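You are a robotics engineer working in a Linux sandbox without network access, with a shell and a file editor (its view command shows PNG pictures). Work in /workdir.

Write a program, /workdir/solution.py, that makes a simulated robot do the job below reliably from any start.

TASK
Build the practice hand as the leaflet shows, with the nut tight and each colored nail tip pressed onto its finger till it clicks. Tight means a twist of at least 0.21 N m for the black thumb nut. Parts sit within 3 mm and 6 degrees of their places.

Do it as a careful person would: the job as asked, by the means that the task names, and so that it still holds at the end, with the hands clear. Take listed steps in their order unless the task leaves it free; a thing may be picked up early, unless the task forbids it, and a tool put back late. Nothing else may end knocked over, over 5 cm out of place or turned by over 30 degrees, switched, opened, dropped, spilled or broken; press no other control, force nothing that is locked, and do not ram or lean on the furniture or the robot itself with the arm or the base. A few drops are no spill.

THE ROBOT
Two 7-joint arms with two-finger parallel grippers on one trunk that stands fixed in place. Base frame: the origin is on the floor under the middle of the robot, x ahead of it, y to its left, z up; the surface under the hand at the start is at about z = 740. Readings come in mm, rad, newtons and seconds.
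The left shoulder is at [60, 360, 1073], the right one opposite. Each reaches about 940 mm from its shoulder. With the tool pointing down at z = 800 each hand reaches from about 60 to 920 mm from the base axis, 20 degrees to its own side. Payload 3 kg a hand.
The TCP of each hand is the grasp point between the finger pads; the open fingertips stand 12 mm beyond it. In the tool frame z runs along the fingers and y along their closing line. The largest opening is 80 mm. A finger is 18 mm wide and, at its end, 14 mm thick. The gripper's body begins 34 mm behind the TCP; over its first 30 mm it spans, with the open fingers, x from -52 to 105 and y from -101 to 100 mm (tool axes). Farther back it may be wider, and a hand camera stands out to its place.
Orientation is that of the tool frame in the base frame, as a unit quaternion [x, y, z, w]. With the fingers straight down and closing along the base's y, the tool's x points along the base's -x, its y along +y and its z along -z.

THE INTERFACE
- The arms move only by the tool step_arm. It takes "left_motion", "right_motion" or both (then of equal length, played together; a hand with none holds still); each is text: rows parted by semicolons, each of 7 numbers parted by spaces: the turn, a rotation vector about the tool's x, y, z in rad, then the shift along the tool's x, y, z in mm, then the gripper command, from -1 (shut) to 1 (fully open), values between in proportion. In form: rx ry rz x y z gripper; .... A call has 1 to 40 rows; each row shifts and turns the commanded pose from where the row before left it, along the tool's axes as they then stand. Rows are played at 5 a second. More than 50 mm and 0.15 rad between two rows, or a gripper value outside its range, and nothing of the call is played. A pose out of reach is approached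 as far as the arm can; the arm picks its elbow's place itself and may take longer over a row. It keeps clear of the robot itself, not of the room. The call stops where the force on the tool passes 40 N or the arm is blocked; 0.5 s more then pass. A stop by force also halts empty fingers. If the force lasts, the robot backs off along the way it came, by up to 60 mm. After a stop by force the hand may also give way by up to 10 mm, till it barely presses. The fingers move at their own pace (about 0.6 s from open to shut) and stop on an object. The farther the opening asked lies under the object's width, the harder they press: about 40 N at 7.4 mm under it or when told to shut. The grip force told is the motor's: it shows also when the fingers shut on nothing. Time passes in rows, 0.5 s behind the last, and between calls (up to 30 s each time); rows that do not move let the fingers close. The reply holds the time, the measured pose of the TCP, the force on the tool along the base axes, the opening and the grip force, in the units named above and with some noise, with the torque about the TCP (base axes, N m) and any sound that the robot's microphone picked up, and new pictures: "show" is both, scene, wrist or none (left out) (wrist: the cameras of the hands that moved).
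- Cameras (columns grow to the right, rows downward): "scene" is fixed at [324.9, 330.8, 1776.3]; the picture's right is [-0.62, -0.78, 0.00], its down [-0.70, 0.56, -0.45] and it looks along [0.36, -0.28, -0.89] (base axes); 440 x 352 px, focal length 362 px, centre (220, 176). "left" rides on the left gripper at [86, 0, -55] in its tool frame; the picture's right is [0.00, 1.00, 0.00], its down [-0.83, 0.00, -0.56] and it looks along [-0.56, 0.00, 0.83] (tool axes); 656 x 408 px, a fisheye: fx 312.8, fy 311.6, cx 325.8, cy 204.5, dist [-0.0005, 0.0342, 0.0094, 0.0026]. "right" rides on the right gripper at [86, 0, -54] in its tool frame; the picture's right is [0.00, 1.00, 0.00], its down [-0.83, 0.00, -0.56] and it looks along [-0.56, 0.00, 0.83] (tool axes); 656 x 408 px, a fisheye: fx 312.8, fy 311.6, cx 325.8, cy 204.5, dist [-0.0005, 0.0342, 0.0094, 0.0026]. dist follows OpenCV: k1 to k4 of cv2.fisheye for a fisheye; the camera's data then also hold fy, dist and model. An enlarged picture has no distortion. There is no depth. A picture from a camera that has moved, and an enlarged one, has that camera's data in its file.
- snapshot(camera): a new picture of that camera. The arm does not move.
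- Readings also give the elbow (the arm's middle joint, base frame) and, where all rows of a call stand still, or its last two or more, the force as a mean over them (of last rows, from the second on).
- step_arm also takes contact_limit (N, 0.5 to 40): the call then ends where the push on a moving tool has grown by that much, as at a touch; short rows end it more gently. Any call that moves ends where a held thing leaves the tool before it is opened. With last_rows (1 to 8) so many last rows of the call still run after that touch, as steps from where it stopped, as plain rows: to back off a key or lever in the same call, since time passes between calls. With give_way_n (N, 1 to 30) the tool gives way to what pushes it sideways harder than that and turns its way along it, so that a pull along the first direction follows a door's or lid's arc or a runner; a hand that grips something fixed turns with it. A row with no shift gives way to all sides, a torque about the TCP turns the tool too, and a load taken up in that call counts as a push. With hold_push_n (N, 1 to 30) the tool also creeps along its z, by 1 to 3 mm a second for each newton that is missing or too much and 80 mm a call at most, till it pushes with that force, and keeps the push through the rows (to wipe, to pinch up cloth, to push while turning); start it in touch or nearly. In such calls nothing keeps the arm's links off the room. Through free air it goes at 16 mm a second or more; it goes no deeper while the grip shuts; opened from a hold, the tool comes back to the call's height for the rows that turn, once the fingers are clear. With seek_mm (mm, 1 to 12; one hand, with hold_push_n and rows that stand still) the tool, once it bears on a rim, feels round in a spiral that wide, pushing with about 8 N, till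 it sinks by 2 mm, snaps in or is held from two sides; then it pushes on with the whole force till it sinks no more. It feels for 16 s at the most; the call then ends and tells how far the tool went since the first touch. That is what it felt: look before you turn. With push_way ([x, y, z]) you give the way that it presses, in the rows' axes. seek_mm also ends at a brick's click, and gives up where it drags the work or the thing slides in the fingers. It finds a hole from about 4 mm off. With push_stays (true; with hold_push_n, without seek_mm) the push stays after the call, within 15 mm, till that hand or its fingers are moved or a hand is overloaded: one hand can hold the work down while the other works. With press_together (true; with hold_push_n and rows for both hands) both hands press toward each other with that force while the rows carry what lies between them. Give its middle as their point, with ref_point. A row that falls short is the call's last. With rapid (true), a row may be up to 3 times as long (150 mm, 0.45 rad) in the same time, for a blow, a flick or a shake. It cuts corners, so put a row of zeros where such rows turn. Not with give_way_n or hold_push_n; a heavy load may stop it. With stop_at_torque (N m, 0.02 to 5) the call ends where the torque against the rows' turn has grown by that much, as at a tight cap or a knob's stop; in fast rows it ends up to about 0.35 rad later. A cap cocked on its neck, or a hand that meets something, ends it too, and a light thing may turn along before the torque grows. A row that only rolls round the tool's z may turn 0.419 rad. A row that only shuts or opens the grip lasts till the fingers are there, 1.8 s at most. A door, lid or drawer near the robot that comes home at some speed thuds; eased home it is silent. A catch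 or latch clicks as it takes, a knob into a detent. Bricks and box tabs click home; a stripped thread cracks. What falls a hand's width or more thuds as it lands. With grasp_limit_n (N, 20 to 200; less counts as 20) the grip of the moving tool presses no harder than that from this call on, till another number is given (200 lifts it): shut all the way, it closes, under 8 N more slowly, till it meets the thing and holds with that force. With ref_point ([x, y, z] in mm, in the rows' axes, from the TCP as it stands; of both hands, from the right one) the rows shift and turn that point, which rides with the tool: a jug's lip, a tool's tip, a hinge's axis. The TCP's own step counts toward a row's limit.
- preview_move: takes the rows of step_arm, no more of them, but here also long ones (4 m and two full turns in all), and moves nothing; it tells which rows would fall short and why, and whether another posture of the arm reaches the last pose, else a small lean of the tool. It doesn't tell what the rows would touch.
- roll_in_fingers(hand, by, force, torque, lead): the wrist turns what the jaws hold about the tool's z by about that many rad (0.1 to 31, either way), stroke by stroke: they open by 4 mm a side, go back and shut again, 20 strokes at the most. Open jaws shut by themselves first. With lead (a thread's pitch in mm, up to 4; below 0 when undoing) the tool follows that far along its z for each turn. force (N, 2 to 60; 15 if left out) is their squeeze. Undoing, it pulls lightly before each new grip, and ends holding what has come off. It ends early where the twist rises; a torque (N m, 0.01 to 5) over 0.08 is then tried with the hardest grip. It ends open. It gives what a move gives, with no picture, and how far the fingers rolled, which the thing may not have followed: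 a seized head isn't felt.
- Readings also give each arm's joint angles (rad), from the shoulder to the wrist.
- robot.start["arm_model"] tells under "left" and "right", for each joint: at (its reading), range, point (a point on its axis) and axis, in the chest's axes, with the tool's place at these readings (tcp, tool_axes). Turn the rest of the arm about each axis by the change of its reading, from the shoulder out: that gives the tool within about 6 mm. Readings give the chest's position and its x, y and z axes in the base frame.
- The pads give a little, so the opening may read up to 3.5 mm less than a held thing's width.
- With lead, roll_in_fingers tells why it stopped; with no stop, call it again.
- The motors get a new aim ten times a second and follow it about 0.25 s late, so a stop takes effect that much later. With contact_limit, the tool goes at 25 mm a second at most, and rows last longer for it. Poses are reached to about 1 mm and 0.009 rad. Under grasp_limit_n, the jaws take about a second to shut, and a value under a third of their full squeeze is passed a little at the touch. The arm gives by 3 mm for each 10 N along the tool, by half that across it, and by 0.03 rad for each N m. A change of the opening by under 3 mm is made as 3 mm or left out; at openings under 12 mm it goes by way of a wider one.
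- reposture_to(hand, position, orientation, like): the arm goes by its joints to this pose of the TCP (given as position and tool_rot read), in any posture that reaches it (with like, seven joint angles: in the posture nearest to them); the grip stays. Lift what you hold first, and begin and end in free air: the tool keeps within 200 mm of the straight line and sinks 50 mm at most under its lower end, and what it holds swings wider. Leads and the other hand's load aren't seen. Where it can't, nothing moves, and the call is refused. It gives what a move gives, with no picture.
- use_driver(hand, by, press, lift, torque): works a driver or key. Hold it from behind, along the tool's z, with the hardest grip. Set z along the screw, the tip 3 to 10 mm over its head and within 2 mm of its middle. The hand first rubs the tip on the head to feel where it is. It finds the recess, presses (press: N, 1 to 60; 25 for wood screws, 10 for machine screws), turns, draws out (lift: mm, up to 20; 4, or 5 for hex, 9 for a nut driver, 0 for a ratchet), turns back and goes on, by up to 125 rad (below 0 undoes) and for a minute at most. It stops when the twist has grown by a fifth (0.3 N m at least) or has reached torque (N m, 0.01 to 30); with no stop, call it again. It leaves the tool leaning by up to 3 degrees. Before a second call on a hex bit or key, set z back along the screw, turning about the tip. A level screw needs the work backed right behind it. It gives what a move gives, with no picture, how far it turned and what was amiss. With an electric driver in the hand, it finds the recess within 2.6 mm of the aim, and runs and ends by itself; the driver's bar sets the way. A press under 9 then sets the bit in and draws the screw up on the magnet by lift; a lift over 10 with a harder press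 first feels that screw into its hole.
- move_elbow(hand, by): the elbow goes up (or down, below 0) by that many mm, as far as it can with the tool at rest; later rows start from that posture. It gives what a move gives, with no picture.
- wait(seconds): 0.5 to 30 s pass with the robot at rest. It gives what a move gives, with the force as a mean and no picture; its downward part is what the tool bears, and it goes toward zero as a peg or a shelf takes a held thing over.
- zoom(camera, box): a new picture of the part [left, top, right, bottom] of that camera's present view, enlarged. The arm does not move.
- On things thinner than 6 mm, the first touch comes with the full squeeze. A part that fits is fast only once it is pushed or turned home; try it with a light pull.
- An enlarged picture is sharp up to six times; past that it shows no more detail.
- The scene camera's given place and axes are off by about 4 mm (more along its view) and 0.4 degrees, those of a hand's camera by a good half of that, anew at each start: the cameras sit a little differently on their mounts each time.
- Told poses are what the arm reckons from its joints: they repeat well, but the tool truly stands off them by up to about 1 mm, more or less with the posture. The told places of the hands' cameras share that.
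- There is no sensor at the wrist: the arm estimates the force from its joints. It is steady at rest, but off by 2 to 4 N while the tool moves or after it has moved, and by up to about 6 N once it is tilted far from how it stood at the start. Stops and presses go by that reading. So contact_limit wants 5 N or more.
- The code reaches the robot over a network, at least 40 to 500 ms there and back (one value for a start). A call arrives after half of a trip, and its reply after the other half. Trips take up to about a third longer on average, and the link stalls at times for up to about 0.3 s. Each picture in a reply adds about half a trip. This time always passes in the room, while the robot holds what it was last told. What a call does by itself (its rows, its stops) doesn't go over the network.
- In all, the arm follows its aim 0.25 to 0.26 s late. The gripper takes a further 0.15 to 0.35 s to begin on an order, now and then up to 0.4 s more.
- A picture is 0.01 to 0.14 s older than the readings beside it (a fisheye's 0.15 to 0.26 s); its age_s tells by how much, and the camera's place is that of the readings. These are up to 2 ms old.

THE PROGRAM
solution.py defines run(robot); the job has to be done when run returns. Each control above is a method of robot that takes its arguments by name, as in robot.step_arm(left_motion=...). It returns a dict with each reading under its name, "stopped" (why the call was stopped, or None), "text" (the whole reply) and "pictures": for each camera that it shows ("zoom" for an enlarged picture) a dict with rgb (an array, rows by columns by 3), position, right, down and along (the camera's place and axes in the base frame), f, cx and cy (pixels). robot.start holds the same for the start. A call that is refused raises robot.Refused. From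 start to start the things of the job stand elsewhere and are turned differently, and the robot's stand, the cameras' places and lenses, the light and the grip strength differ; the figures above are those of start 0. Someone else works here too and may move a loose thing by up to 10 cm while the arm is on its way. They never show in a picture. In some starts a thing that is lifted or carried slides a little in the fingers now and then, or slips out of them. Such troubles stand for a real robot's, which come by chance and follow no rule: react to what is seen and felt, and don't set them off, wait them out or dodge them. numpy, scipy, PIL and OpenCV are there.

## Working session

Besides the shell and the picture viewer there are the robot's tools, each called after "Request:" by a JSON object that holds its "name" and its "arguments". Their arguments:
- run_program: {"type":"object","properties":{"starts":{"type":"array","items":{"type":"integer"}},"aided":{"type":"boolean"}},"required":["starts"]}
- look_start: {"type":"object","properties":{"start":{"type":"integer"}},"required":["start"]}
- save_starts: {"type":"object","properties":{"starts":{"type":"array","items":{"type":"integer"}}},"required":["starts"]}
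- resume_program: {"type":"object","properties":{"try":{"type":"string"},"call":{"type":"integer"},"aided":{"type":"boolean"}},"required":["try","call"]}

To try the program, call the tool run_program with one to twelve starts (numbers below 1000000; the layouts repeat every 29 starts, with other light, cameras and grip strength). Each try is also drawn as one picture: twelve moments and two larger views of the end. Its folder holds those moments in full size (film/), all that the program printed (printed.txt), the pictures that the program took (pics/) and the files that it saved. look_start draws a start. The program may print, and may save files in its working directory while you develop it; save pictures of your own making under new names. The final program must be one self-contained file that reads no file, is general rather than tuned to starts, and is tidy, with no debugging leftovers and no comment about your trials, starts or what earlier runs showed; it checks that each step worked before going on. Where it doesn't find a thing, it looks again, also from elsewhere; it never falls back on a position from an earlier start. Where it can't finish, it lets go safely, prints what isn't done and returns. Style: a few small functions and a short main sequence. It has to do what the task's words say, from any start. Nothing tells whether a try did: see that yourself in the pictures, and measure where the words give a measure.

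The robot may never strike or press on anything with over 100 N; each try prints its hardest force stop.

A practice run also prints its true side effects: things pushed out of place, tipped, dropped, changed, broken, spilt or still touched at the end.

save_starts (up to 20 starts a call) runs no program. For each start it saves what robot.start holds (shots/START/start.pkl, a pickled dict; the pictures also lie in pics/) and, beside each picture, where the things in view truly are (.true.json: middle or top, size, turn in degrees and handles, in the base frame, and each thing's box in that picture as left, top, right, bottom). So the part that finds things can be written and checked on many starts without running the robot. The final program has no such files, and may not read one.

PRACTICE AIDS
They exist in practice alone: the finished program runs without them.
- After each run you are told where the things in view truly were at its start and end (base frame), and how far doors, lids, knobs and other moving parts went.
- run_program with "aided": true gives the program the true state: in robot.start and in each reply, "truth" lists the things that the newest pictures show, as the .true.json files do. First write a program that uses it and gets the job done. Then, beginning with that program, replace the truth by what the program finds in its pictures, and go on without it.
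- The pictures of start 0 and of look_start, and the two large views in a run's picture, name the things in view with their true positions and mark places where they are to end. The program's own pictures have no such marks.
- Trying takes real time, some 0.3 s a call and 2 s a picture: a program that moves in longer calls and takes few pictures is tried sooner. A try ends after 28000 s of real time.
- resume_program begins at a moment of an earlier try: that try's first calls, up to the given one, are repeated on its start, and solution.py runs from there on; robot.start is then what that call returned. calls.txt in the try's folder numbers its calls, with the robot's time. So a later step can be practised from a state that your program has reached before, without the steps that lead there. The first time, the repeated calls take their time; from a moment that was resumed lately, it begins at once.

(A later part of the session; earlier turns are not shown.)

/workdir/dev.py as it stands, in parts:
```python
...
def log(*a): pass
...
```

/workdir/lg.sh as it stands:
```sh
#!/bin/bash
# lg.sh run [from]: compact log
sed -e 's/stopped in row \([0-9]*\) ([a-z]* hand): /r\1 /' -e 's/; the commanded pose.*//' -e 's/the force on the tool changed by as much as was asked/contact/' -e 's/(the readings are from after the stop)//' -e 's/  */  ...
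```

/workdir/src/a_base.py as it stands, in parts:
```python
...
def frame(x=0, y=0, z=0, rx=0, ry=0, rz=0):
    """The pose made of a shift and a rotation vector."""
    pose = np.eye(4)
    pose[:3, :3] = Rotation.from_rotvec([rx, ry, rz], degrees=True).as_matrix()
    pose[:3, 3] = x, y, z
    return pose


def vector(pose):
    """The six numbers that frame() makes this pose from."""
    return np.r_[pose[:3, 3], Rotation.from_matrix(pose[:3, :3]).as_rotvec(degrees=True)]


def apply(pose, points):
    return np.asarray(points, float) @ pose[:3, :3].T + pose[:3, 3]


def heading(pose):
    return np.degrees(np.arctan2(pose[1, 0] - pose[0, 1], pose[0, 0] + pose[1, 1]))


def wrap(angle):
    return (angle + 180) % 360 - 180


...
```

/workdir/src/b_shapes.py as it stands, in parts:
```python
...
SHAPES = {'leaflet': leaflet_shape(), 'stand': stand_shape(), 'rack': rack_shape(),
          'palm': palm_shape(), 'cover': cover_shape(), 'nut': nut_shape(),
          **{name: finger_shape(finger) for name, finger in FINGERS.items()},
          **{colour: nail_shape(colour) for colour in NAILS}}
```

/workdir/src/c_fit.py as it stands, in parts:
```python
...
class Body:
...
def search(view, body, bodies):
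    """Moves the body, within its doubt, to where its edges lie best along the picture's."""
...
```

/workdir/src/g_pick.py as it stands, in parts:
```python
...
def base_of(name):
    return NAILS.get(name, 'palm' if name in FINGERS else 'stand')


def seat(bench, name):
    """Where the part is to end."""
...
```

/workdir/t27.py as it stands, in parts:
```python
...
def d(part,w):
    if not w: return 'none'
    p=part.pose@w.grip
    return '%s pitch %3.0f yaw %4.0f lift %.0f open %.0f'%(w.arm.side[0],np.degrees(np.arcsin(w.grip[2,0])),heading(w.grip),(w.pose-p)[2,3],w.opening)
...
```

```bash
cd /workdir && cat > ends035.txt <<'EOF'
20 744 10 -89|744 9 -90|722 67 -149|672 51 -112|665 22 -95|669 -8 -78|680 -35 -61|741 10 13|706 99 -148|630 65 -112|618 26 -95|626 -16 -80|646 -50 -62
21 695 10 -90|695 10 -90|674 67 -150|623 52 -112|617 23 -96|620 -6 -80|630 -33 -63|691 10 163|658 100 -149|582 67 -112|570 28 -96|576 -13 -81|596 -47 -64
22 694 59 -88|695 59 -90|671 116 -149|621 101 -112|615 70 -94|620 41 -78|631 14 -61|691 60 33|655 149 -148|580 115 -113|568 74 -94|576 33 -79|597 -1 -62
23 695 110 -90|694 109 -90|673 167 -148|623 152 -112|616 122 -95|620 93 -79|630 66 -62|691 110 -119|657 199 -147|582 166 -112|570 127 -96|577 84 -79|596 51 -62
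24 695 59 -90|695 60 -90|674 117 -151|623 103 -113|616 72 -95|620 44 -81|630 16 -62|691 60 -97|659 150 -150|583 118 -113|570 77 -96|576 37 -81|596 2 -63
25 694 -40 -90|695 -40 -90|674 17 -150|623 3 -112|616 -26 -97|618 -56 -79|629 -83 -62|691 -40 -19|658 50 -149|582 17 -112|569 -21 -97|575 -63 -81|594 -98 -64
26 645 10 -90|645 9 -90|624 67 -150|573 53 -112|566 23 -96|569 -6 -80|579 -33 -63|641 10 -111|608 100 -150|532 67 -113|519 28 -97|525 -13 -81|544 -47 -64
27 695 -40 -90|695 -40 -90|674 17 -150|623 3 -112|616 -27 -96|620 -57 -80|630 -83 -63|691 -40 138|658 49 -149|582 17 -112|570 -23 -96|576 -64 -80|595 -98 -64
28 695 -40 -91|695 -41 -90|674 18 -149|624 4 -112|617 -25 -97|619 -55 -80|630 -82 -62|691 -40 68|658 51 -149|583 18 -112|570 -19 -97|576 -62 -80|595 -97 -63
62 695 -40 -91|695 -41 -90|675 17 -149|623 4 -111|617 -24 -98|619 -54 -82|629 -82 -64|691 -40 51|659 50 -149|582 17 -111|570 -18 -98|576 -60 -83|594 -95 -65
63 695 -40 -92|695 -41 -90|675 18 -149|624 4 -111|617 -24 -98|619 -54 -81|629 -81 -63|691 -40 -34|659 50 -150|582 18 -111|570 -17 -98|576 -60 -81|594 -96 -63
64 695 10 -89|695 9 -90|672 66 -146|622 52 -112|616 22 -95|620 -8 -79|631 -34 -62|691 10 117|655 98 -146|581 66 -112|569 26 -94|577 -16 -79|596 -49 -64
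EOF
cat > meas.py <<'EOF'
from dev import *
order='palm cover thumb index middle ring little nut teal red pink purple orange'.split()
class B: placed={'stand':Body(SHAPES['stand'],np.eye(4))}
def mid(n):
    s=SHAPES[n]; V=np.vstack(s.solids+s.blocks); return (V.min(0)+V.max(0))/2
rows={}
for l in open(sys.argv[1]):
    s,r=l.split(' ',1); rows[s]={n:np.array(x.split(),float) for n,x in zip(order,r.split('|'))}
nom={n:np.r_[apply(seat(B,n),mid(n))[:2],heading(seat(B,n))-90] for n in order}
rel={s:{n:v-np.r_[r['nut'][:2],0] for n,v in r.items()} for s,r in rows.items()}
for n in order: print('%7s'%n,'model',nom[n],'mean',np.mean([r[n] for r in rel.values()],0),'median',np.median([r[n] for r in rel.values()],0))
print('offset from place in the stand frame (mm / deg)'); print('  ',*['%10s'%n for n in order if n!='nut'])
for s,r in rel.items(): print(s,*['%5.1f/%+4.1f'%(norm((r[n]-nom[n])[:2]),wrap((r[n]-nom[n])[2])) for n in order if n!='nut'])
print('offset from place on its base')
def P(v): return frame(v[0],v[1],rz=v[2])
for s,r in rel.items():
    out=[]
    for n in order[1:]:
        if n=='nut': continue
        b='palm' if n=='cover' else base_of(n); d=vector(inv(inv(P(nom[b]))@P(nom[n]))@inv(P(r[b]))@P(r[n])); out.append('%5.1f/%+4.1f'%(norm(d[:2]),d[5]))
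    print(s,' '*10,*out)
EOF
python3 meas.py ends035.txt
```

```text
   palm model [  4.   0. -90.] mean [  3.75  -0.17 -90.  ] median [  4.   0. -90.]
  cover model [  4.   0. -90.] mean [  3.83  -0.67 -90.  ] median [  4.  -1. -90.]
  thumb model [ -18.89   57.89 -148.  ] mean [ -17.5    57.   -149.17] median [ -17.   57. -149.]
  index model [ -69.45   43.37 -112.  ] mean [ -68.17   42.67 -111.92] median [ -68.   43. -112.]
 middle model [-76.46  13.73 -96.  ] mean [-74.83  13.17 -96.  ] median [-75.  13. -96.]
   ring model [-72.86 -15.86 -80.  ] mean [-71.58 -16.33 -79.75] median [-71.5 -16.  -80. ]
 little model [-62.69 -43.55 -63.  ] mean [-61.17 -43.33 -62.33] median [-61. -43. -62.]
    nut model [  0.   0. -90.] mean [ 0.    0.   16.92] median [ 0.  0. 23.]
   teal model [ -35.19   89.71 -148.  ] mean [ -33.5    89.58 -148.67] median [ -33.   90. -149.]
    red model [-109.86   57.3  -112.  ] mean [-109.25   56.75 -112.08] median [-109.   57. -112.]
   pink model [-122.65   18.56  -96.  ] mean [-121.58   18.17  -96.17] median [-121.    17.5  -96. ]
 purple model [-115.8   -22.81  -80.  ] mean [-115.    -23.58  -80.42] median [-115.   -23.   -80.5]
 orange model [-96.85 -57.41 -63.  ] mean [-95.75 -57.92 -63.33] median [-95.5 -58.  -63.5]
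offset from place in the stand frame (mm / deg)
         palm      cover      thumb      index     middle       ring     little       teal        red       pink     purple     orange
20   1.0/+1.0   1.4/+0.0   0.9/-1.0   2.4/+0.0   1.8/+1.0   2.3/+2.0   2.2/+2.0   0.7/+0.0   2.6/+0.0   2.6/+1.0   3.3/+0.0   3.2/+1.0
21   0.0/+0.0   0.0/+0.0   2.1/-2.0   2.0/+0.0   2.6/+0.0   1.9/+0.0   1.8/+0.0   2.2/-1.0   0.9/+0.0   1.7/+0.0   0.8/-1.0   1.9/-1.0
22   1.4/+2.0   1.0/+0.0   2.2/-1.0   2.4/+0.0   3.8/+2.0   3.6/+2.0   3.6/+2.0   1.1/+0.0   2.6/-1.0   4.6/+2.0   4.3/+1.0   4.6/+1.0
23   0.0/+0.0   1.4/+0.0   1.3/+0.0   2.0/+0.0   2.3/+1.0   2.2/+1.0   1.7/+1.0   1.4/+1.0   1.6/+0.0   2.3/+0.0   3.7/+1.0   2.4/+1.0
24   1.0/+0.0   0.0/+0.0   2.1/-3.0   1.5/-1.0   2.3/+1.0   1.9/-1.0   1.7/+1.0   3.2/-2.0   2.0/-1.0   2.3/+0.0   0.8/-1.0   1.9/+0.0
25   1.0/+0.0   0.0/+0.0   2.1/-2.0   1.5/+0.0   1.5/-1.0   0.2/+1.0   0.9/+1.0   2.2/-1.0   0.9/+0.0   0.8/-1.0   0.3/-1.0   0.6/-1.0
26   0.0/+0.0   1.0/+0.0   2.1/-2.0   1.5/+0.0   1.6/+0.0   0.9/+0.0   0.9/+0.0   2.2/-2.0   0.9/-1.0   0.9/-1.0   0.3/-1.0   0.4/-1.0
27   0.0/+0.0   0.0/+0.0   2.1/-2.0   1.5/+0.0   1.6/+0.0   2.2/+0.0   1.8/+0.0   2.3/-1.0   0.9/+0.0   2.3/+0.0   1.4/+0.0   1.0/-1.0
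28   0.0/-1.0   1.0/+0.0   1.9/-1.0   2.5/+0.0   2.8/-1.0   1.2/+0.0   2.3/+1.0   2.5/-1.0   2.0/+0.0   2.9/-1.0   1.1/+0.0   0.9/+0.0
62   0.0/-1.0   1.0/+0.0   3.0/-1.0   1.6/+1.0   3.3/-2.0   2.0/-2.0   1.7/-1.0   3.2/-1.0   0.9/+1.0   3.8/-2.0   2.9/-3.0   2.4/-2.0
63   0.0/-2.0   1.0/+0.0   2.9/-1.0   2.5/+1.0   3.3/-2.0   2.0/-1.0   2.6/+0.0   3.2/-2.0   1.1/+1.0   4.7/-2.0   2.9/-1.0   1.4/+0.0
64   0.0/+1.0   1.0/+0.0   1.9/+2.0   1.4/+0.0   2.3/+1.0   2.8/+1.0   2.7/+1.0   1.9/+2.0   1.3/+0.0   2.6/+2.0   3.7/+1.0   2.4/-1.0
offset from place on its base
20              1.0/-1.0   2.0/-2.0   2.5/-1.0   1.7/+0.0   1.8/+1.0   1.9/+1.0   0.3/+1.0   1.6/-0.0   0.7/+0.0   0.5/-2.0   0.3/-1.0
21              0.0/+0.0   2.1/-2.0   2.0/+0.0   2.6/-0.0   1.9/-0.0   1.8/+0.0   1.0/+1.0   1.2/-0.0   0.8/-0.0   1.1/-1.0   0.2/-1.0
22              1.0/-2.0   1.9/-3.0   2.3/-2.0   1.9/+0.0   2.3/+0.0   2.3/+0.0   0.9/+1.0   0.6/-1.0   1.0/+0.0   1.4/-1.0   0.3/-1.0
23              1.4/+0.0   1.3/-0.0   2.0/+0.0   2.3/+1.0   2.2/+1.0   1.7/+1.0   0.3/+1.0   0.6/-0.0   1.0/-1.0   1.3/-0.0   0.6/-0.0
24              1.0/+0.0   1.9/-3.0   1.6/-1.0   1.6/+1.0   2.0/-1.0   1.8/+1.0   0.5/+1.0   0.4/+0.0   1.0/-1.0   1.2/+0.0   0.5/-1.0
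25              1.0/+0.0   3.0/-2.0   2.5/+0.0   2.5/-1.0   0.9/+1.0   1.8/+1.0   1.0/+1.0   0.6/-0.0   1.1/-0.0   0.7/-2.0   1.2/-2.0
26              1.0/+0.0   2.1/-2.0   1.5/+0.0   1.6/-0.0   0.9/-0.0   0.9/+0.0   1.0/-0.0   0.6/-1.0   0.8/-1.0   1.1/-1.0   0.8/-1.0
27              0.0/+0.0   2.1/-2.0   1.5/+0.0   1.6/-0.0   2.2/-0.0   1.8/+0.0   0.9/+1.0   0.6/-0.0   0.8/-0.0   1.1/+0.0   1.4/-1.0
28              1.0/+1.0   0.9/+0.0   1.8/+1.0   2.2/+0.0   1.2/+1.0   2.5/+2.0   0.9/-0.0   0.6/-0.0   1.0/-0.0   0.1/+0.0   1.2/-1.0
62              1.0/+1.0   2.3/+0.0   0.9/+2.0   2.4/-1.0   1.2/-1.0   1.5/+0.0   0.9/-0.0   0.4/+0.0   1.1/+0.0   0.6/-1.0   0.7/-1.0
63              1.0/+2.0   1.1/+1.0   2.1/+3.0   2.0/+0.0   1.6/+1.0   2.2/+2.0   0.3/-1.0   1.6/+0.0   1.2/+0.0   0.2/+0.0   1.4/+0.0
64              1.0/-1.0   1.7/+1.0   1.2/-1.0   1.7/+0.0   1.8/+0.0   2.0/+0.0   0.9/+0.0   0.6/-0.0   0.7/+1.0   0.4/-0.0   1.2/-2.0
```

```bash
cd /workdir && cat track.py; cat > t29.py <<'EOF'
import re,sys,glob
for run in sorted(glob.glob('runs/034_*')):
    out=[]; step=''
    for l in open(run+'/log.txt'):
        m=re.search(r'===== build_in (\w+)',l)
        if m: step=m.group(1); out.append('|'+step)
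        m=re.search(r'fit v\d+ (palm|stand) moved .* at \[(.*)\] sup',l)
        if m:
            v=[float(x) for x in m.group(2).split()]
            if m.group(1)=='stand': sy=v[5]
            elif v[2]>755: out.append('%+.1f'%v[5])
    print(run[9:],' '.join(out))
EOF
python3 t29.py
```

```text
from dev import *
d='runs/'+sys.argv[1]; names=sys.argv[2].split(',')
for n in range(10,100):
    try: s=ld('%s/v%03d.pkl'%(d,n))
    except Exception: break
    v,bs=vload(d,n)
    st=[b for b in bs if b.name=='stand']
    if not st or norm(v.gripper[:2,3]-st[0].pose[:2,3])>150 or v.gripper[2,3]>880 or v.picture['f']>1000 or v.picture.get('model'): continue
    out=[]
    for nm in names:
        bb=[b for b in bs if b.name==nm]
        if not bb: continue
        b=bb[0]; others=[Body(o.shape,o.pose) for o in bs if o is not b]
        nominal=st[0].pose@(slot_pose(nm)@frame(z=PAD_TOP,rz=FINGERS[nm].splay) if nm in FINGERS else frame(z={'palm':0,'cover':18}[nm]))
        f=Body(b.shape,b.pose,(1,1,.1,.05,.05,2)); locate(v,[f,*others]); o=vector(inv(nominal)@f.pose)
        out.append('%s %5.1f %5.1f yaw %5.1f (%.2f)'%(nm,o[0],o[1],o[5],f.support))
    if out: print(n,'%-7s'%s['tag'],' | '.join(out))
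start41 |palm +0.0 |index -0.0 +0.2 |thumb +0.2 -0.4 |little -0.5 +0.5 |ring +0.5 +0.8 |middle +0.8 +1.0 |cover |nut |red |teal |orange |purple |pink
start42 |palm -0.2 |index -0.4 -0.7 |thumb -0.8 -0.9 |little -1.1 -0.5 |ring -0.4 -0.1 |middle -0.2 -0.6 |cover |nut |red |teal |orange |purple |pink
start43 |palm +0.0 |index -0.3 -0.8 |thumb -0.8 -1.6 |little -1.3 -1.2 |ring -1.6 -1.7 |middle -1.3 -1.2 |cover |nut |red |teal |orange |purple |pink
start44 |palm -0.2 |index +0.4 -0.8 |thumb -0.8 -0.9 |little -0.9 -0.2 |ring -0.3 -0.3 |middle -0.3 -0.4 |cover |nut |red |teal |orange |purple |pink
start45 |palm -0.4 |index -0.4 -0.5 |thumb -0.4 -0.7 |little -0.6 -0.0 |ring -0.3 -0.3 |middle -0.3 -0.7 |cover |nut |red |teal |orange |purple |pink
start46 |palm -0.1 |index -0.2 -0.9 |thumb -0.8 -1.4 |little -1.0 -0.6 |ring -1.0 -0.9 |middle -0.8 -0.7 |cover |nut |red |teal |orange |purple |pink
start47 |palm -0.3 |index -0.6 -0.7 |thumb -0.3 +0.0 |little -0.2 +1.0 |ring +0.9 +0.9 |middle +0.9 +0.9 |cover |nut |red |teal |orange |purple |pink
start48 |palm +0.2 |index +0.1 +0.1 |thumb +0.5 +0.3 |little -0.0 +1.2 |ring +1.7 +0.9 |middle +0.8 +1.0 |cover |nut |red |teal |orange |purple |pink
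start58 |palm +0.2 |index -0.2 -0.1 |thumb +0.3 -0.4 |little -0.6 +0.2 |ring +0.0 +0.2 |middle -0.0 +0.8 |cover |nut |red |teal |orange |purple |pink
start59 |palm +0.4 |index +0.3 -0.1 |thumb -0.1 -0.4 |little -0.1 +0.3 |ring +0.3 +0.5 |middle +0.5 +0.6 |cover |nut |red |teal |orange |purple |pink
start60 |palm +0.3 |index +0.2 -0.2 |thumb -0.6 -1.4 |little -1.5 -1.1 |ring -0.8 -0.5 |middle -0.7 -0.2 |cover |nut |red |teal |orange |purple |pink
start61 |palm +0.1 |index -0.1 -0.2 |thumb -0.1 -1.4 |little -1.3 -0.3 |ring -0.3 -0.4 |middle -0.5 -0.4 |cover |nut |red |teal |orange |purple |pink
```

```bash
cd /workdir && for r in 43 48; do echo == $r; python3 track.py 034_start$r palm,cover,middle,ring,little 2>&1 | cut -c1-230; done
```

```text
== 43
16 palm    palm -50.3  -0.5 yaw  -0.7 (0.95)
17 palm    palm   0.0  -0.1 yaw   0.0 (0.99)
18 palm    palm   0.0  -0.4 yaw  -0.3 (0.96)
22 index   palm   0.5  -0.7 yaw  -0.2 (0.95)
23 index   palm   0.5  -0.3 yaw  -0.7 (0.93)
24 index   palm   0.5  -0.2 yaw  -0.6 (0.99)
28 thumb   palm   0.5  -0.2 yaw  -0.7 (0.99)
29 thumb   palm   0.1   0.5 yaw  -1.4 (0.95)
30 thumb   palm   0.4   0.5 yaw  -1.3 (0.99)
34 little  palm   0.4   0.7 yaw  -1.2 (0.98) | little   0.4   1.9 yaw  -1.8 (0.94)
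35 little  palm   0.0   0.7 yaw  -1.1 (0.99) | little   0.2   1.6 yaw  -1.3 (0.91)
36 little  palm   0.2   0.6 yaw  -1.4 (0.99) | little   1.1   1.6 yaw  -1.0 (0.98)
40 ring    palm   0.1   0.6 yaw  -1.4 (0.98) | ring   1.9   0.7 yaw  -1.6 (0.99) | little   1.1   2.1 yaw  -0.6 (0.75)
41 ring    palm  -0.6   0.6 yaw  -1.5 (0.99) | ring  -0.1   2.1 yaw  -1.1 (0.96) | little   0.7   2.5 yaw  -0.6 (0.75)
42 ring    palm  -0.3   0.5 yaw  -1.4 (0.98) | ring   0.1   2.0 yaw  -1.3 (0.96) | little   0.3   2.2 yaw  -0.8 (0.75)
46 middle  palm  -0.5   0.7 yaw  -1.4 (0.97) | middle  -0.1   2.5 yaw  -1.5 (0.96) | ring   0.1   2.2 yaw  -1.3 (0.94) | little   0.8   2.7 yaw  -0.5 (0.88)
47 middle  palm  -0.8   0.4 yaw  -1.3 (0.98) | middle   0.0   1.5 yaw  -1.4 (0.94) | ring  -0.3   1.8 yaw  -1.6 (0.91) | little   0.5   2.4 yaw  -0.8 (0.87)
48 middle  palm  -0.7   0.5 yaw  -1.2 (0.97) | middle  -0.0   1.4 yaw  -1.5 (0.85) | ring  -0.4   1.9 yaw  -1.5 (0.94) | little   0.3   2.2 yaw  -0.8 (0.79)
52 cover   palm   0.2   0.5 yaw  -1.2 (0.75) | cover -49.6   0.0 yaw  -0.3 (0.88) | middle  -0.0   1.4 yaw  -1.5 (0.00) | ring   0.1   2.0 yaw  -1.3 (0.00) | little   0.9   1.7 yaw  -0.9 (0.00)
53 cover   palm  -0.8   0.4 yaw  -1.3 (0.00) | cover   0.7   0.0 yaw   0.0 (0.72) | middle  -0.0   1.4 yaw  -1.5 (0.00) | ring   0.1   2.0 yaw  -1.3 (0.00) | little   0.9   1.7 yaw  -0.9 (0.00)
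54 cover   palm   0.1   0.4 yaw  -1.3 (0.81) | cover -50.4  -0.2 yaw  -0.1 (0.89) | middle  -0.0   1.4 yaw  -1.5 (0.00) | ring   0.1   2.0 yaw  -1.3 (0.00) | little   0.9   1.7 yaw  -0.9 (0.00)
55 cover   palm  -0.8   0.4 yaw  -1.3 (0.00) | cover   0.9  -0.1 yaw   0.4 (0.79) | middle   0.2   1.7 yaw  -1.5 (0.75) | ring   0.4   1.5 yaw  -1.7 (0.75) | little   1.2  -0.1 yaw  -3.1 (0.00)
56 cover   palm  -0.8   0.4 yaw  -1.3 (0.00) | cover  -0.1  -0.4 yaw  -0.1 (0.83) | middle   0.6   1.6 yaw  -1.5 (0.83) | ring   0.0   2.0 yaw  -1.5 (0.85) | little   0.8   1.5 yaw  -1.8 (0.84)
60 nut     palm  -0.5  -0.0 yaw  -1.6 (0.95) | cover   0.2  -0.6 yaw   0.2 (0.60) | middle  -0.2   1.5 yaw  -1.3 (1.00) | ring  -0.3   1.8 yaw  -1.5 (0.94) | little  -0.0   2.4 yaw  -0.6 (0.93)
61 nut     palm  -0.8   0.2 yaw  -1.2 (0.87) | cover   0.3  -0.8 yaw   0.3 (0.76) | middle  -0.5   1.6 yaw  -1.3 (0.96) | ring  -0.3   1.7 yaw  -1.6 (0.99) | little  -0.1   2.8 yaw  -0.3 (0.82)
62 nut     palm  -0.8   0.4 yaw  -1.3 (0.00) | cover  -0.4  -0.3 yaw   0.0 (0.84) | middle   0.7   1.4 yaw  -1.6 (0.89) | ring  -0.6   2.0 yaw  -1.5 (0.96) | little   0.1   1.5 yaw  -1.7 (0.90)
66 red     palm  -0.8   0.4 yaw  -1.3 (0.00) | cover  -1.0   0.6 yaw  -1.2 (0.62) | middle  -0.7   2.7 yaw  -0.4 (0.88) | ring  -0.7   1.8 yaw  -1.6 (0.94) | little  -0.3   4.5 yaw   1.3 (0.94)
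68 red     palm  -1.5  -2.9 yaw  -1.0 (0.00) | cover  -0.3  -0.1 yaw  -0.9 (0.72) | middle  -1.1   2.0 yaw  -0.9 (0.94) | ring  -0.6   1.8 yaw  -1.4 (0.91) | little  -0.3   2.7 yaw  -0.7 (0.85)
72 teal    palm  -0.8   0.4 yaw  -1.3 (0.00) | cover  -4.5   3.2 yaw  -0.3 (0.72) | middle  -0.5   4.5 yaw   0.3 (0.88) | ring  -0.2   2.9 yaw  -1.9 (0.88) | little   1.0   5.9 yaw   1.0 (1.00)
74 teal    palm  -0.3   0.9 yaw  -1.2 (0.50) | cover  -2.1   1.3 yaw  -0.7 (0.60) | middle  -0.4   3.4 yaw  -0.3 (0.85) | ring  -0.4   2.8 yaw  -1.1 (0.81) | little   0.6   2.5 yaw  -2.2 (0.00)
78 orange  palm  -0.8   0.4 yaw  -1.3 (0.00) | cover  -1.5  -2.1 yaw   1.2 (0.62) | middle  -0.5  -0.6 yaw  -3.1 (0.91) | ring  -1.1   1.4 yaw  -1.8 (0.91) | little  -0.8   1.5 yaw  -1.4 (0.88)
80 orange  palm  -0.8   0.4 yaw  -1.3 (0.00) | cover  -0.3  -0.9 yaw   0.9 (0.51) | middle  -0.8   0.1 yaw  -2.4 (0.86) | ring  -0.6   1.6 yaw  -1.5 (0.94) | little  -1.2   1.5 yaw  -1.2 (1.00)
84 purple  palm  -0.8   0.4 yaw  -1.3 (0.00) | cover  -1.3  -1.1 yaw   0.8 (0.68) | middle  -1.0  -0.2 yaw  -2.5 (0.82) | ring  -1.3   1.4 yaw  -1.7 (0.85) | little  -1.3   3.0 yaw  -0.3 (0.00)
86 purple  palm  -0.8   0.4 yaw  -1.3 (0.00) | cover  -0.5  -0.6 yaw  -0.0 (0.81) | middle  -1.1   0.6 yaw  -1.8 (0.87) | ring  -0.9   1.6 yaw  -1.0 (1.00) | little  -1.4   2.5 yaw  -0.6 (1.00)
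90 pink    palm  -0.8   0.4 yaw  -1.3 (0.00) | cover  -1.5  -0.6 yaw  -0.4 (0.53) | middle  -1.2   1.3 yaw  -1.5 (0.79) | ring  -1.5   2.4 yaw  -0.6 (1.00) | little  -1.0   3.7 yaw   0.6 (0.72)
92 pink    palm  -1.6  -0.1 yaw  -1.3 (0.00) | cover  -0.9  -0.6 yaw  -0.6 (0.86) | middle  -1.0   1.2 yaw  -1.1 (1.00) | ring  -0.8   1.7 yaw  -1.1 (1.00) | little  -1.1   2.7 yaw  -0.2 (1.00)
== 48
11 palm    palm -49.7  -1.2 yaw  -0.9 (0.96)
12 palm    palm   0.0   0.0 yaw   0.2 (1.00)
13 palm    palm  -0.2  -0.3 yaw   0.0 (0.99)
21 index   palm   0.5  -0.4 yaw   0.1 (0.97)
22 index   palm   0.2  -0.4 yaw   0.0 (0.97)
23 index   palm   0.2  -0.2 yaw   0.1 (0.99)
27 thumb   palm   0.3  -0.5 yaw   0.6 (1.00)
28 thumb   palm   0.8  -1.0 yaw   0.4 (0.93)
29 thumb   palm   0.8  -1.1 yaw   0.2 (1.00)
33 little  palm   0.3  -0.3 yaw   0.1 (0.99) | little  -1.1   0.4 yaw   0.9 (0.91)
34 little  palm   0.1  -0.3 yaw   1.0 (0.99) | little   0.3  -1.0 yaw  -0.4 (0.87)
35 little  palm   0.2  -0.3 yaw   1.2 (0.98) | little   1.3  -1.3 yaw  -0.2 (0.91)
37 ring    palm   0.1  -0.3 yaw   1.0 (0.00) | ring -58.6 -152.8 yaw -145.5 (0.98) | little   1.2  -1.3 yaw  -0.2 (0.00)
38 ring    palm   0.1  -0.3 yaw   1.0 (0.00) | ring -59.1 -152.7 yaw -145.7 (0.96) | little   1.2  -1.3 yaw  -0.2 (0.00)
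39 ring    palm   0.3  -0.1 yaw   1.3 (0.97) | ring   0.8  -2.3 yaw   0.8 (0.99) | little   1.5  -0.9 yaw   0.2 (0.85)
40 ring    palm  -0.2   0.4 yaw   1.1 (0.99) | ring  -0.4  -0.3 yaw   1.7 (0.97) | little   1.2  -0.1 yaw   1.1 (0.90)
41 ring    palm   0.2   0.2 yaw   0.9 (0.98) | ring   0.3  -0.7 yaw   1.6 (0.97) | little   1.1  -0.6 yaw   0.5 (0.79)
45 middle  palm   0.2  -0.0 yaw   0.8 (0.97) | middle  -1.3   1.1 yaw   1.5 (0.96) | ring   0.3  -0.8 yaw   1.5 (0.93) | little   1.4  -0.1 yaw   0.8 (0.91)
46 middle  palm   0.4  -0.5 yaw   0.8 (0.97) | middle   1.2  -1.4 yaw   0.7 (0.96) | ring   0.2  -1.3 yaw   1.0 (0.91) | little   1.4  -0.7 yaw   0.5 (0.94)
47 middle  palm   0.4  -0.1 yaw   0.9 (0.97) | middle   0.9  -1.1 yaw   1.3 (0.97) | ring   0.3  -0.9 yaw   1.2 (0.95) | little   1.3  -0.6 yaw   0.5 (0.75)
51 cover   palm   1.7  -0.1 yaw   0.9 (0.69) | cover -45.3   0.1 yaw  -0.3 (0.86) | middle   0.9  -1.1 yaw   1.3 (0.00) | ring   0.3  -0.7 yaw   1.6 (0.00) | little   1.2  -1.3 yaw  -0.2 (0.00)
52 cover   palm   0.4  -0.5 yaw   0.8 (0.00) | cover   1.9  -0.4 yaw  -0.0 (0.76) | middle   1.1  -1.7 yaw   0.9 (0.90) | ring   0.7  -1.6 yaw   0.9 (0.76) | little   3.5  -2.0 yaw  -0.1 (0.75)
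53 cover   palm   0.4  -0.5 yaw   0.8 (0.00) | cover   1.0  -0.5 yaw  -0.1 (0.83) | middle   1.5  -1.1 yaw   1.4 (0.85) | ring   0.3  -1.2 yaw   1.0 (0.90) | little   2.4  -1.4 yaw   0.1 (0.93)
57 nut     palm   0.4  -0.5 yaw   0.8 (0.00) | cover   0.7  -0.5 yaw   0.0 (0.84) | middle   0.9  -1.0 yaw   1.6 (1.00) | ring   0.5  -1.2 yaw   1.1 (0.97) | little   1.2  -0.4 yaw   0.8 (0.94)
58 nut     palm   0.6  -0.6 yaw   1.5 (0.00) | cover   0.6  -0.5 yaw  -0.1 (0.84) | middle   0.8  -0.9 yaw   1.6 (0.99) | ring   0.5  -1.2 yaw   1.1 (1.00) | little   1.2   0.3 yaw   1.6 (0.86)
59 nut     palm   0.4  -0.5 yaw   0.8 (0.00) | cover   0.6  -0.6 yaw  -0.1 (0.87) | middle   0.8  -1.2 yaw   1.3 (1.00) | ring   0.5  -1.2 yaw   1.2 (0.98) | little   1.6  -1.4 yaw   0.1 (0.97)
63 red     palm   0.4  -0.5 yaw   0.8 (0.00) | cover  -1.7   0.6 yaw  -0.8 (0.46) | middle   0.4  -0.3 yaw   2.1 (0.92) | ring   0.3  -1.1 yaw   1.5 (0.96) | little   0.6   1.8 yaw   2.4 (0.89)
65 red     palm   0.4  -0.5 yaw   0.8 (0.00) | cover   0.4  -0.2 yaw  -0.8 (0.67) | middle   0.4  -0.8 yaw   1.6 (0.97) | ring   0.3  -1.1 yaw   1.4 (0.89) | little   0.6  -0.8 yaw  -0.4 (0.00)
69 teal    palm   0.4  -0.5 yaw   0.8 (0.00) | cover  -3.5   0.3 yaw   2.5 (0.66) | middle   0.8   0.4 yaw   2.8 (0.85) | ring   0.3  -0.7 yaw   1.5 (0.94) | little   1.8   2.4 yaw   2.3 (0.00)
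71 teal    palm   0.4  -0.5 yaw   0.8 (0.00) | cover  -1.1   0.9 yaw  -0.9 (0.54) | middle   0.7  -0.4 yaw   2.1 (0.88) | ring   0.3  -0.8 yaw   1.6 (0.77) | little   1.2  -1.3 yaw  -0.2 (0.00)
75 orange  palm   0.4  -0.5 yaw   0.8 (0.00) | cover  -2.3  -2.7 yaw   1.3 (0.53) | middle   0.6  -2.2 yaw   0.4 (0.95) | ring  -0.2  -1.4 yaw   1.0 (0.98) | little  -0.0  -1.3 yaw   0.1 (1.00)
77 orange  palm   0.4  -0.5 yaw   0.8 (0.00) | cover  -0.4  -1.1 yaw   0.5 (0.50) | middle   0.4  -1.6 yaw   1.0 (0.93) | ring   0.2  -1.2 yaw   1.2 (0.96) | little  -0.4  -1.4 yaw   1.6 (1.00)
81 purple  palm   0.4  -0.5 yaw   0.8 (0.00) | cover  -2.4  -1.4 yaw  -0.1 (0.63) | middle   0.2  -2.7 yaw   0.7 (0.90) | ring  -0.5  -1.8 yaw   1.0 (0.84) | little  -1.0  -1.0 yaw   1.5 (0.00)
83 purple  palm   0.4  -0.5 yaw   0.8 (0.00) | cover   0.5  -0.5 yaw   0.2 (0.84) | middle   0.4  -1.6 yaw   1.0 (1.00) | ring   0.5  -1.6 yaw   1.2 (1.00) | little  -0.4  -0.7 yaw   2.3 (1.00)
87 pink    palm   0.4  -0.5 yaw   0.8 (0.00) | cover  -0.1  -0.5 yaw  -0.3 (0.72) | middle   0.4  -1.2 yaw   1.4 (1.00) | ring  -0.7  -1.2 yaw   1.6 (1.00) | little  -0.1   0.6 yaw   3.2 (0.91)
89 pink    palm   0.4  -0.5 yaw   0.8 (0.00) | cover   0.4  -0.6 yaw  -0.2 (0.81) | middle   0.2  -1.5 yaw   2.0 (1.00) | ring   0.1  -1.5 yaw   1.3 (1.00) | little  -0.2   0.2 yaw   3.1 (0.96)
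```

```bash
cd /workdir && for r in 43 48; do ./lg.sh 034_start$r | grep -E 'TRUTH|=====' | grep -A100 'build_in index' | sed -E 's/mine-true.*true \[/[/' | cut -c1-100 | tr '\n' ';' | sed 's/=====/\n/g' | cut -c1-420; done; cat src/h_build.py
```

```text
[58] 
 build_in index;[68] TRUTH index [661.0, -283.0, 749.0] -173.0 [740.0, 758.0];[73] TRUTH index [623.0, 103.0, 787.0] -112.0 [777.0, 797.0];[78] TRUTH index [623.0, 103.0, 775.0] -112.0 [766.0, 784.0];[82] TRUTH index [623.0, 103.0, 775.0] -112.0 [766.0, 784.0];[82] 
 build_in thumb;[90] TRUTH thumb [473.0, -66.0, 749.0] 177.0 [740.0, 758.0];[94] TRUTH thumb [674.0, 116.0, 793.0] -149.0 [784.0, 802.0];[99] TRUTH thumb [675.0, 118.0, 775.0] -149.0 [766.0, 784.0];[103] TRUTH thumb [674.0, 118.0, 775.0] -149.0 [766.0, 784.0];[103] 
 build_in little;[111] TRUTH little [799.0, -179.0, 749.0] 29.0 [740.0, 758.0];[117] TRUTH little [628.0, 19.0, 791.0] -65.0 [782.0, 801.0];[122] TRUTH little [629.0, 19.0, 775.0] -64.0 [766.0, 784.0];[126] TRUTH little [629.0, 19.0, 775.0] -64.0 [766.0, 784.0];[126] 
 build_in ring;[134] TRUTH ring [571.0, -396.0, 749.0] 153.0 [740.0, 758.0];[139] TRUTH ring [621.0, 46.0, 789.0] -82.0 [780.0, 799.0];[144] TRUTH ring [619.0, 47.0, 775.0] -81.0 [766.0, 784.0];[148] TRUTH ring [619.0, 47.0, 775.0] -81.0 [766.0, 784.0];[148] 
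 build_in middle;[157] TRUTH middle [647.0, -105.0, 749.0] -65.0 [740.0, 758.0];[161] TRUTH middle [616.0, 77.0, 791.0] -98.0 [782.0, 800.0];[166] TRUTH middle [616.0, 76.0, 775.0] -98.0 [766.0, 784.0];[170] TRUTH middle [616.0, 76.0, 775.0] -98.0 [766.0, 784.0];[170] 
 build_in cover;[178] TRUTH cover [438.0, 384.0, 746.0] 132.0 [740.0, 753.0];[182] TRUTH cover [644.0, 59.0, 823.0] -90.0 [816.0, 829.0];[189] TRUTH cover [695.0, 59.0, 790.0] -90.0 [780.0, 801.0];[192] TRUTH cover [644.0, 60.0, 821.0] -90.0 [813.0, 828.0];[199] TRUTH cover [695.0, 59.0, 787.0] -90.0 [780.0, 794.0];[203] TRUTH cover [695.0, 59.0, 786.0] -90.0 [780.0, 793.0];[203] 
 build_in nut;[211] TRUTH nut [641.0, 361.0, 748.0] 155.0 [740.0, 756.0];[216] TRUTH nut [691.0, 60.0, 840.0] 122.0 [832.0, 848.0];[221] TRUTH nut [691.0, 60.0, 808.0] 123.0 [800.0, 816.0];[229] TRUTH nut [691.0, 60.0, 801.0] 102.0 [793.0, 809.0];[229] 
 build_in red;[237] TRUTH red [756.0, 424.0, 762.0] -99.0 [758.0, 765.0];[243] TRUTH red [583.0, 117.0, 810.0] -113.0 [806.0, 814.0];[253] TRUTH red [582.0, 118.0, 782.0] -113.0 [779.0, 786.0];[253] 
 build_in teal;[261] TRUTH teal [734.0, 291.0, 762.0] -99.0 [758.0, 765.0];[266] TRUTH teal [658.0, 151.0, 807.0] -149.0 [803.0, 811.0];[275] TRUTH teal [659.0, 151.0, 782.0] -150.0 [779.0, 786.0];[275] 
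 build_in orange;[283] TRUTH orange [748.0, 380.0, 762.0] -99.0 [758.0, 765.0];[290] TRUTH orange [595.0, 6.0, 809.0] -64.0 [804.0, 813.0];[299] TRUTH orange [593.0, 5.0, 782.0] -65.0 [779.0, 786.0];[299] 
 build_in purple;[307] TRUTH purple [727.0, 246.0, 762.0] -99.0 [758.0, 765.0];[313] TRUTH purple [575.0, 40.0, 807.0] -82.0 [804.0, 811.0];[322] TRUTH purple [575.0, 40.0, 782.0] -82.0 [779.0, 786.0];[322] 
 build_in pink;[330] TRUTH pink [741.0, 335.0, 762.0] -99.0 [758.0, 765.0];[335] TRUTH pink [569.0, 82.0, 808.0] -97.0 [804.0, 812.0];[344] TRUTH pink [569.0, 81.0, 782.0] -97.0 [779.0, 786.0];
[41] 
 build_in index;[49] TRUTH index [753.0, -407.0, 749.0] -105.0 [740.0, 758.0];[56] TRUTH index [753.0, -407.0, 749.0] -105.0 [740.0, 758.0];[61] TRUTH index [753.0, -407.0, 749.0] -105.0 [740.0, 758.0];[66] TRUTH index [623.0, 2.0, 791.0] -112.0 [782.0, 801.0];[71] TRUTH index [622.0, 2.0, 775.0] -112.0 [766.0, 784.0];[75] TRUTH index [623.0, 2.0, 775.0] -112.0 [766.0, 784.0];[75] 
 build_in thumb;[83] TRUTH thumb [792.0, -291.0, 749.0] -28.0 [740.0, 758.0];[88] TRUTH thumb [673.0, 15.0, 791.0] -148.0 [783.0, 800.0];[93] TRUTH thumb [674.0, 16.0, 775.0] -148.0 [766.0, 784.0];[97] TRUTH thumb [673.0, 16.0, 775.0] -148.0 [766.0, 784.0];[97] 
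 build_in little;[105] TRUTH little [622.0, -290.0, 749.0] -149.0 [740.0, 758.0];[109] TRUTH little [628.0, -84.0, 791.0] -62.0 [782.0, 800.0];[114] TRUTH little [630.0, -84.0, 775.0] -63.0 [766.0, 784.0];[118] TRUTH little [630.0, -84.0, 775.0] -63.0 [766.0, 784.0];[118] 
 build_in ring;[126] TRUTH ring [632.0, -192.0, 749.0] 134.0 [740.0, 758.0];[131] TRUTH ring [620.0, -57.0, 791.0] -79.0 [782.0, 800.0];[136] TRUTH ring [619.0, -57.0, 775.0] -78.0 [766.0, 784.0];[140] TRUTH ring [620.0, -57.0, 775.0] -78.0 [766.0, 784.0];[140] 
 build_in middle;[148] TRUTH middle [461.0, -392.0, 749.0] 14.0 [740.0, 758.0];[153] TRUTH middle [614.0, -26.0, 792.0] -94.0 [783.0, 802.0];[158] TRUTH middle [616.0, -28.0, 775.0] -95.0 [766.0, 785.0];[162] TRUTH middle [616.0, -28.0, 775.0] -95.0 [766.0, 784.0];[162] 
 build_in cover;[172] TRUTH cover [794.0, 457.0, 746.0] 167.0 [740.0, 753.0];[177] TRUTH cover [648.0, -40.0, 824.0] -90.0 [817.0, 830.0];[184] TRUTH cover [695.0, -41.0, 786.0] -90.0 [780.0, 793.0];[188] TRUTH cover [695.0, -41.0, 786.0] -90.0 [780.0, 793.0];[188] 
 build_in nut;[196] TRUTH nut [605.0, 301.0, 748.0] 112.0 [740.0, 756.0];[200] TRUTH nut [691.0, -40.0, 840.0] 72.0 [832.0, 848.0];[205] TRUTH nut [691.0, -40.0, 808.0] 72.0 [800.0, 816.0];[213] TRUTH nut [691.0, -40.0, 801.0] 51.0 [793.0, 809.0];[213] 
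 build_in red;[221] TRUTH red [769.0, 295.0, 762.0] -94.0 [758.0, 765.0];[226] TRUTH red [582.0, 17.0, 808.0] -112.0 [804.0, 812.0];[236] TRUTH red [582.0, 16.0, 782.0] -112.0 [779.0, 786.0];[236] 
 build_in teal;[244] TRUTH teal [761.0, 160.0, 762.0] -94.0 [758.0, 765.0];[250] TRUTH teal [656.0, 48.0, 808.0] -148.0 [804.0, 812.0];[260] TRUTH teal [657.0, 49.0, 782.0] -148.0 [779.0, 786.0];[260] 
 build_in orange;[268] TRUTH orange [766.0, 250.0, 762.0] -94.0 [758.0, 765.0];[275] TRUTH orange [595.0, -97.0, 810.0] -63.0 [806.0, 814.0];[284] TRUTH orange [597.0, -99.0, 782.0] -62.0 [779.0, 786.0];[284] 
 build_in purple;[292] TRUTH purple [758.0, 115.0, 762.0] -94.0 [758.0, 765.0];[297] TRUTH purple [576.0, -66.0, 809.0] -79.0 [805.0, 813.0];[306] TRUTH purple [576.0, -66.0, 782.0] -79.0 [779.0, 786.0];[306] 
 build_in pink;[314] TRUTH pink [764.0, 205.0, 762.0] -94.0 [758.0, 765.0];[320] TRUTH pink [570.0, -23.0, 810.0] -94.0 [806.0, 814.0];[329] TRUTH pink [569.0, -26.0, 782.0] -94.0 [779.0, 786.0];


# ---------------------------------------------------------------- building parts in

def measure(bench, arm, name):
    """Finds the part in the jaws and its seat in one picture, so that the arm's own errors cancel."""
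    view, jaws = arm.zoom(), arm.jaws()
    part = Body(SHAPES[name], view.gripper @ arm.held.pose)
    bench.anchor(view, [jaws, part])
    base = base_of(name)
    if base != 'stand':
        bench.placed[base].doubt = (1, 1, .2, .05, .05, 1)
        locate(view, [bench.placed[base], part, jaws, *bench.known(base)])
    if name in NAILS:
        view = arm.zoom(np.vstack([outline(part), apply(seat(bench, name), part.shape.cloud)]))
        bench.placed[base].doubt = (.5, .5, .1, .05, .05, .2)
        locate(view, [bench.placed[base], part, jaws, *bench.known(base)])
    return hold_in_view(bench, arm, name, view)


def line_up(bench, arm, name):
    """Brings the part near its seat and tells where the gripper has to go from there."""
    ahead, height = HANDLING[name].hover
    hover = raised(seated_gripper(bench, arm, name, arm.held.pose), height) @ frame(ahead)
    if norm(arm.pose[:2, 3] - hover[:2, 3]) > 10:
        bench.travel(arm, hover)
    else:
        arm.move(hover, step=10)
    measure(bench, arm, name)
    goal = seated_gripper(bench, arm, name, arm.held.pose)
    if goal[2, 2] < np.cos(np.radians(24)):
        raise Lost('it has turned in the jaws')
    return goal


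def wiggle_in(arm, rim, radius):
    """Sinks past a rim on a star of short strokes, which makes up for the errors of eye and arm."""
    arm.move(raised(rim, 3), step=5, onward=True, contact_limit=9)
    if arm.pose[2, 3] < rim[2, 3] + 5:
        points = [frame(*apply(frame(rz=160 * k), (radius, 0, -.5 - k / 6))) @ rim for k in range(10)]
        arm.move(*points, raised(rim, -2), step=.7 * radius, onward=True)


def click_on(arm):
    """Presses the nail tip in the jaws down, and tells whether it has clicked."""
    for force in (13, 18, 22):
        if not arm.heard:
            arm.play([[0] * 6] * 10, hold_push_n=force)
    return bool(arm.heard)


def lower(bench, arm, name):
    """Lowers the part in the jaws onto its pins or into its slot."""
    how = HANDLING[name]
    for _ in range(1 if name in NAILS else 3):
        goal, radius = line_up(bench, arm, name), (1.4, 1.9, 2.4)[bench.misses[name] % 3]
        arm.move(raised(goal, how.hover[1]), step=10)
        arm.heard = ''
        for rim in how.rims:
            wiggle_in(arm, raised(goal, rim), radius)
            log('circled',vector(inv(goal)@arm.pose),arm.read('force')) #D
        arm.move(raised(goal, -1), step=2, onward=True, contact_limit=7)
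        log('lower',name,radius,'left',vector(inv(goal)@arm.pose),'held',vector(arm.held.pose)) #D
        if name in NAILS:
            if click_on(arm):
                return
        else:
            part = measure(bench, arm, name)
            off = vector(inv(seat(bench, name)) @ part.pose)
            log('off',off) #D
            if off[2] < (9 if name == 'nut' else 2):
                return
        bench.misses[name] += 1
        arm.move(raised(arm.pose, how.hover[1] - (arm.pose[2, 3] - goal[2, 3])), step=4)
    raise Lost('it does not go in')


def twist(arm, by, torque):
    """Turns the nut by so many rad at most, and tells whether it has taken this torque in N m."""
    arm.reply = arm.robot.roll_in_fingers(hand=arm.side, by=by, force=15, torque=torque, lead=1.25)
    log('rolled',torque,arm.reply.get('fingers rolled'),arm.reply['stopped']) #D
    return 'torque asked' in (arm.reply['stopped'] or '')


def square_up(bench, arm):
    """Sets the jaws upright round the nut if they lean or have wandered off the stud."""
    x, y, z = (seat(bench, 'nut') @ grip_on('nut', 0))[:3, 3]
    upright = frame(x, y, np.clip(arm.pose[2, 3], z, z + 8), rz=heading(arm.pose))
    log('square',vector(inv(upright)@arm.pose)) #D
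    if norm(vector(inv(upright) @ arm.pose)) > 3.5:
        arm.set_jaws(50)
        arm.move(upright, step=3, contact_limit=9)


def tighten(bench, arm):
    """Spins the nut down and pulls it tight, less hard if the jaws slide; tells whether it is as tight as asked."""
    arm.held = None
    for _ in range(7):
        square_up(bench, arm)
        if twist(arm, 25, .15) and any(twist(arm, 1, torque) for torque in (.3, .27, .24)):
            return True
    return False


def check(bench, arm, name):
    """Makes sure that the part has stayed in its seat."""
    arm.opening = 60
    arm.move(raised(arm.pose, 10))
    view, jaws = arm.zoom(), arm.jaws()
    bench.anchor(view, [jaws, Body(SHAPES[name], seat(bench, name))])
    part = Body(SHAPES[name], seat(bench, name), (1, 1, 1, 1, 1, 2))
    locate(view, [part, jaws, *bench.known()])
    off = vector(inv(seat(bench, name)) @ part.pose)
    log(name,'OFF',off,'sup %.2f'%part.support); truth(name,part.pose) #D
    if part.support < .5 or norm(off[:3]) > 3 or off[2] > 2.2:
        raise Failed('it is not down on the cover') if name == 'nut' else Lost('it has not stayed in its seat', part.pose)
    bench.placed[name] = part


def build_in(bench, name):
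    """Takes one part from where it lies to its seat."""
    arm = pick(bench, name)
    lower(bench, arm, name)
    loose = name == 'nut' and not tighten(bench, arm)
    arm.let_go()
    if loose:
        raise Failed('it does not get tight')
    check(bench, arm, name)


def fetch_out(bench, name):
    """Moves a part that lies close behind the stand, while there is nothing on that to hinder the gripper."""
    for guess in bench.guesses[name][:1]:
        x, y, _ = apply(inv(bench.placed['stand'].pose) @ guess, SHAPES[name].middle)
        if x > 62 and abs(y) < 120:
            part = bench.find(name)
            transfer(bench, name, part, obstacles(bench, part))
```

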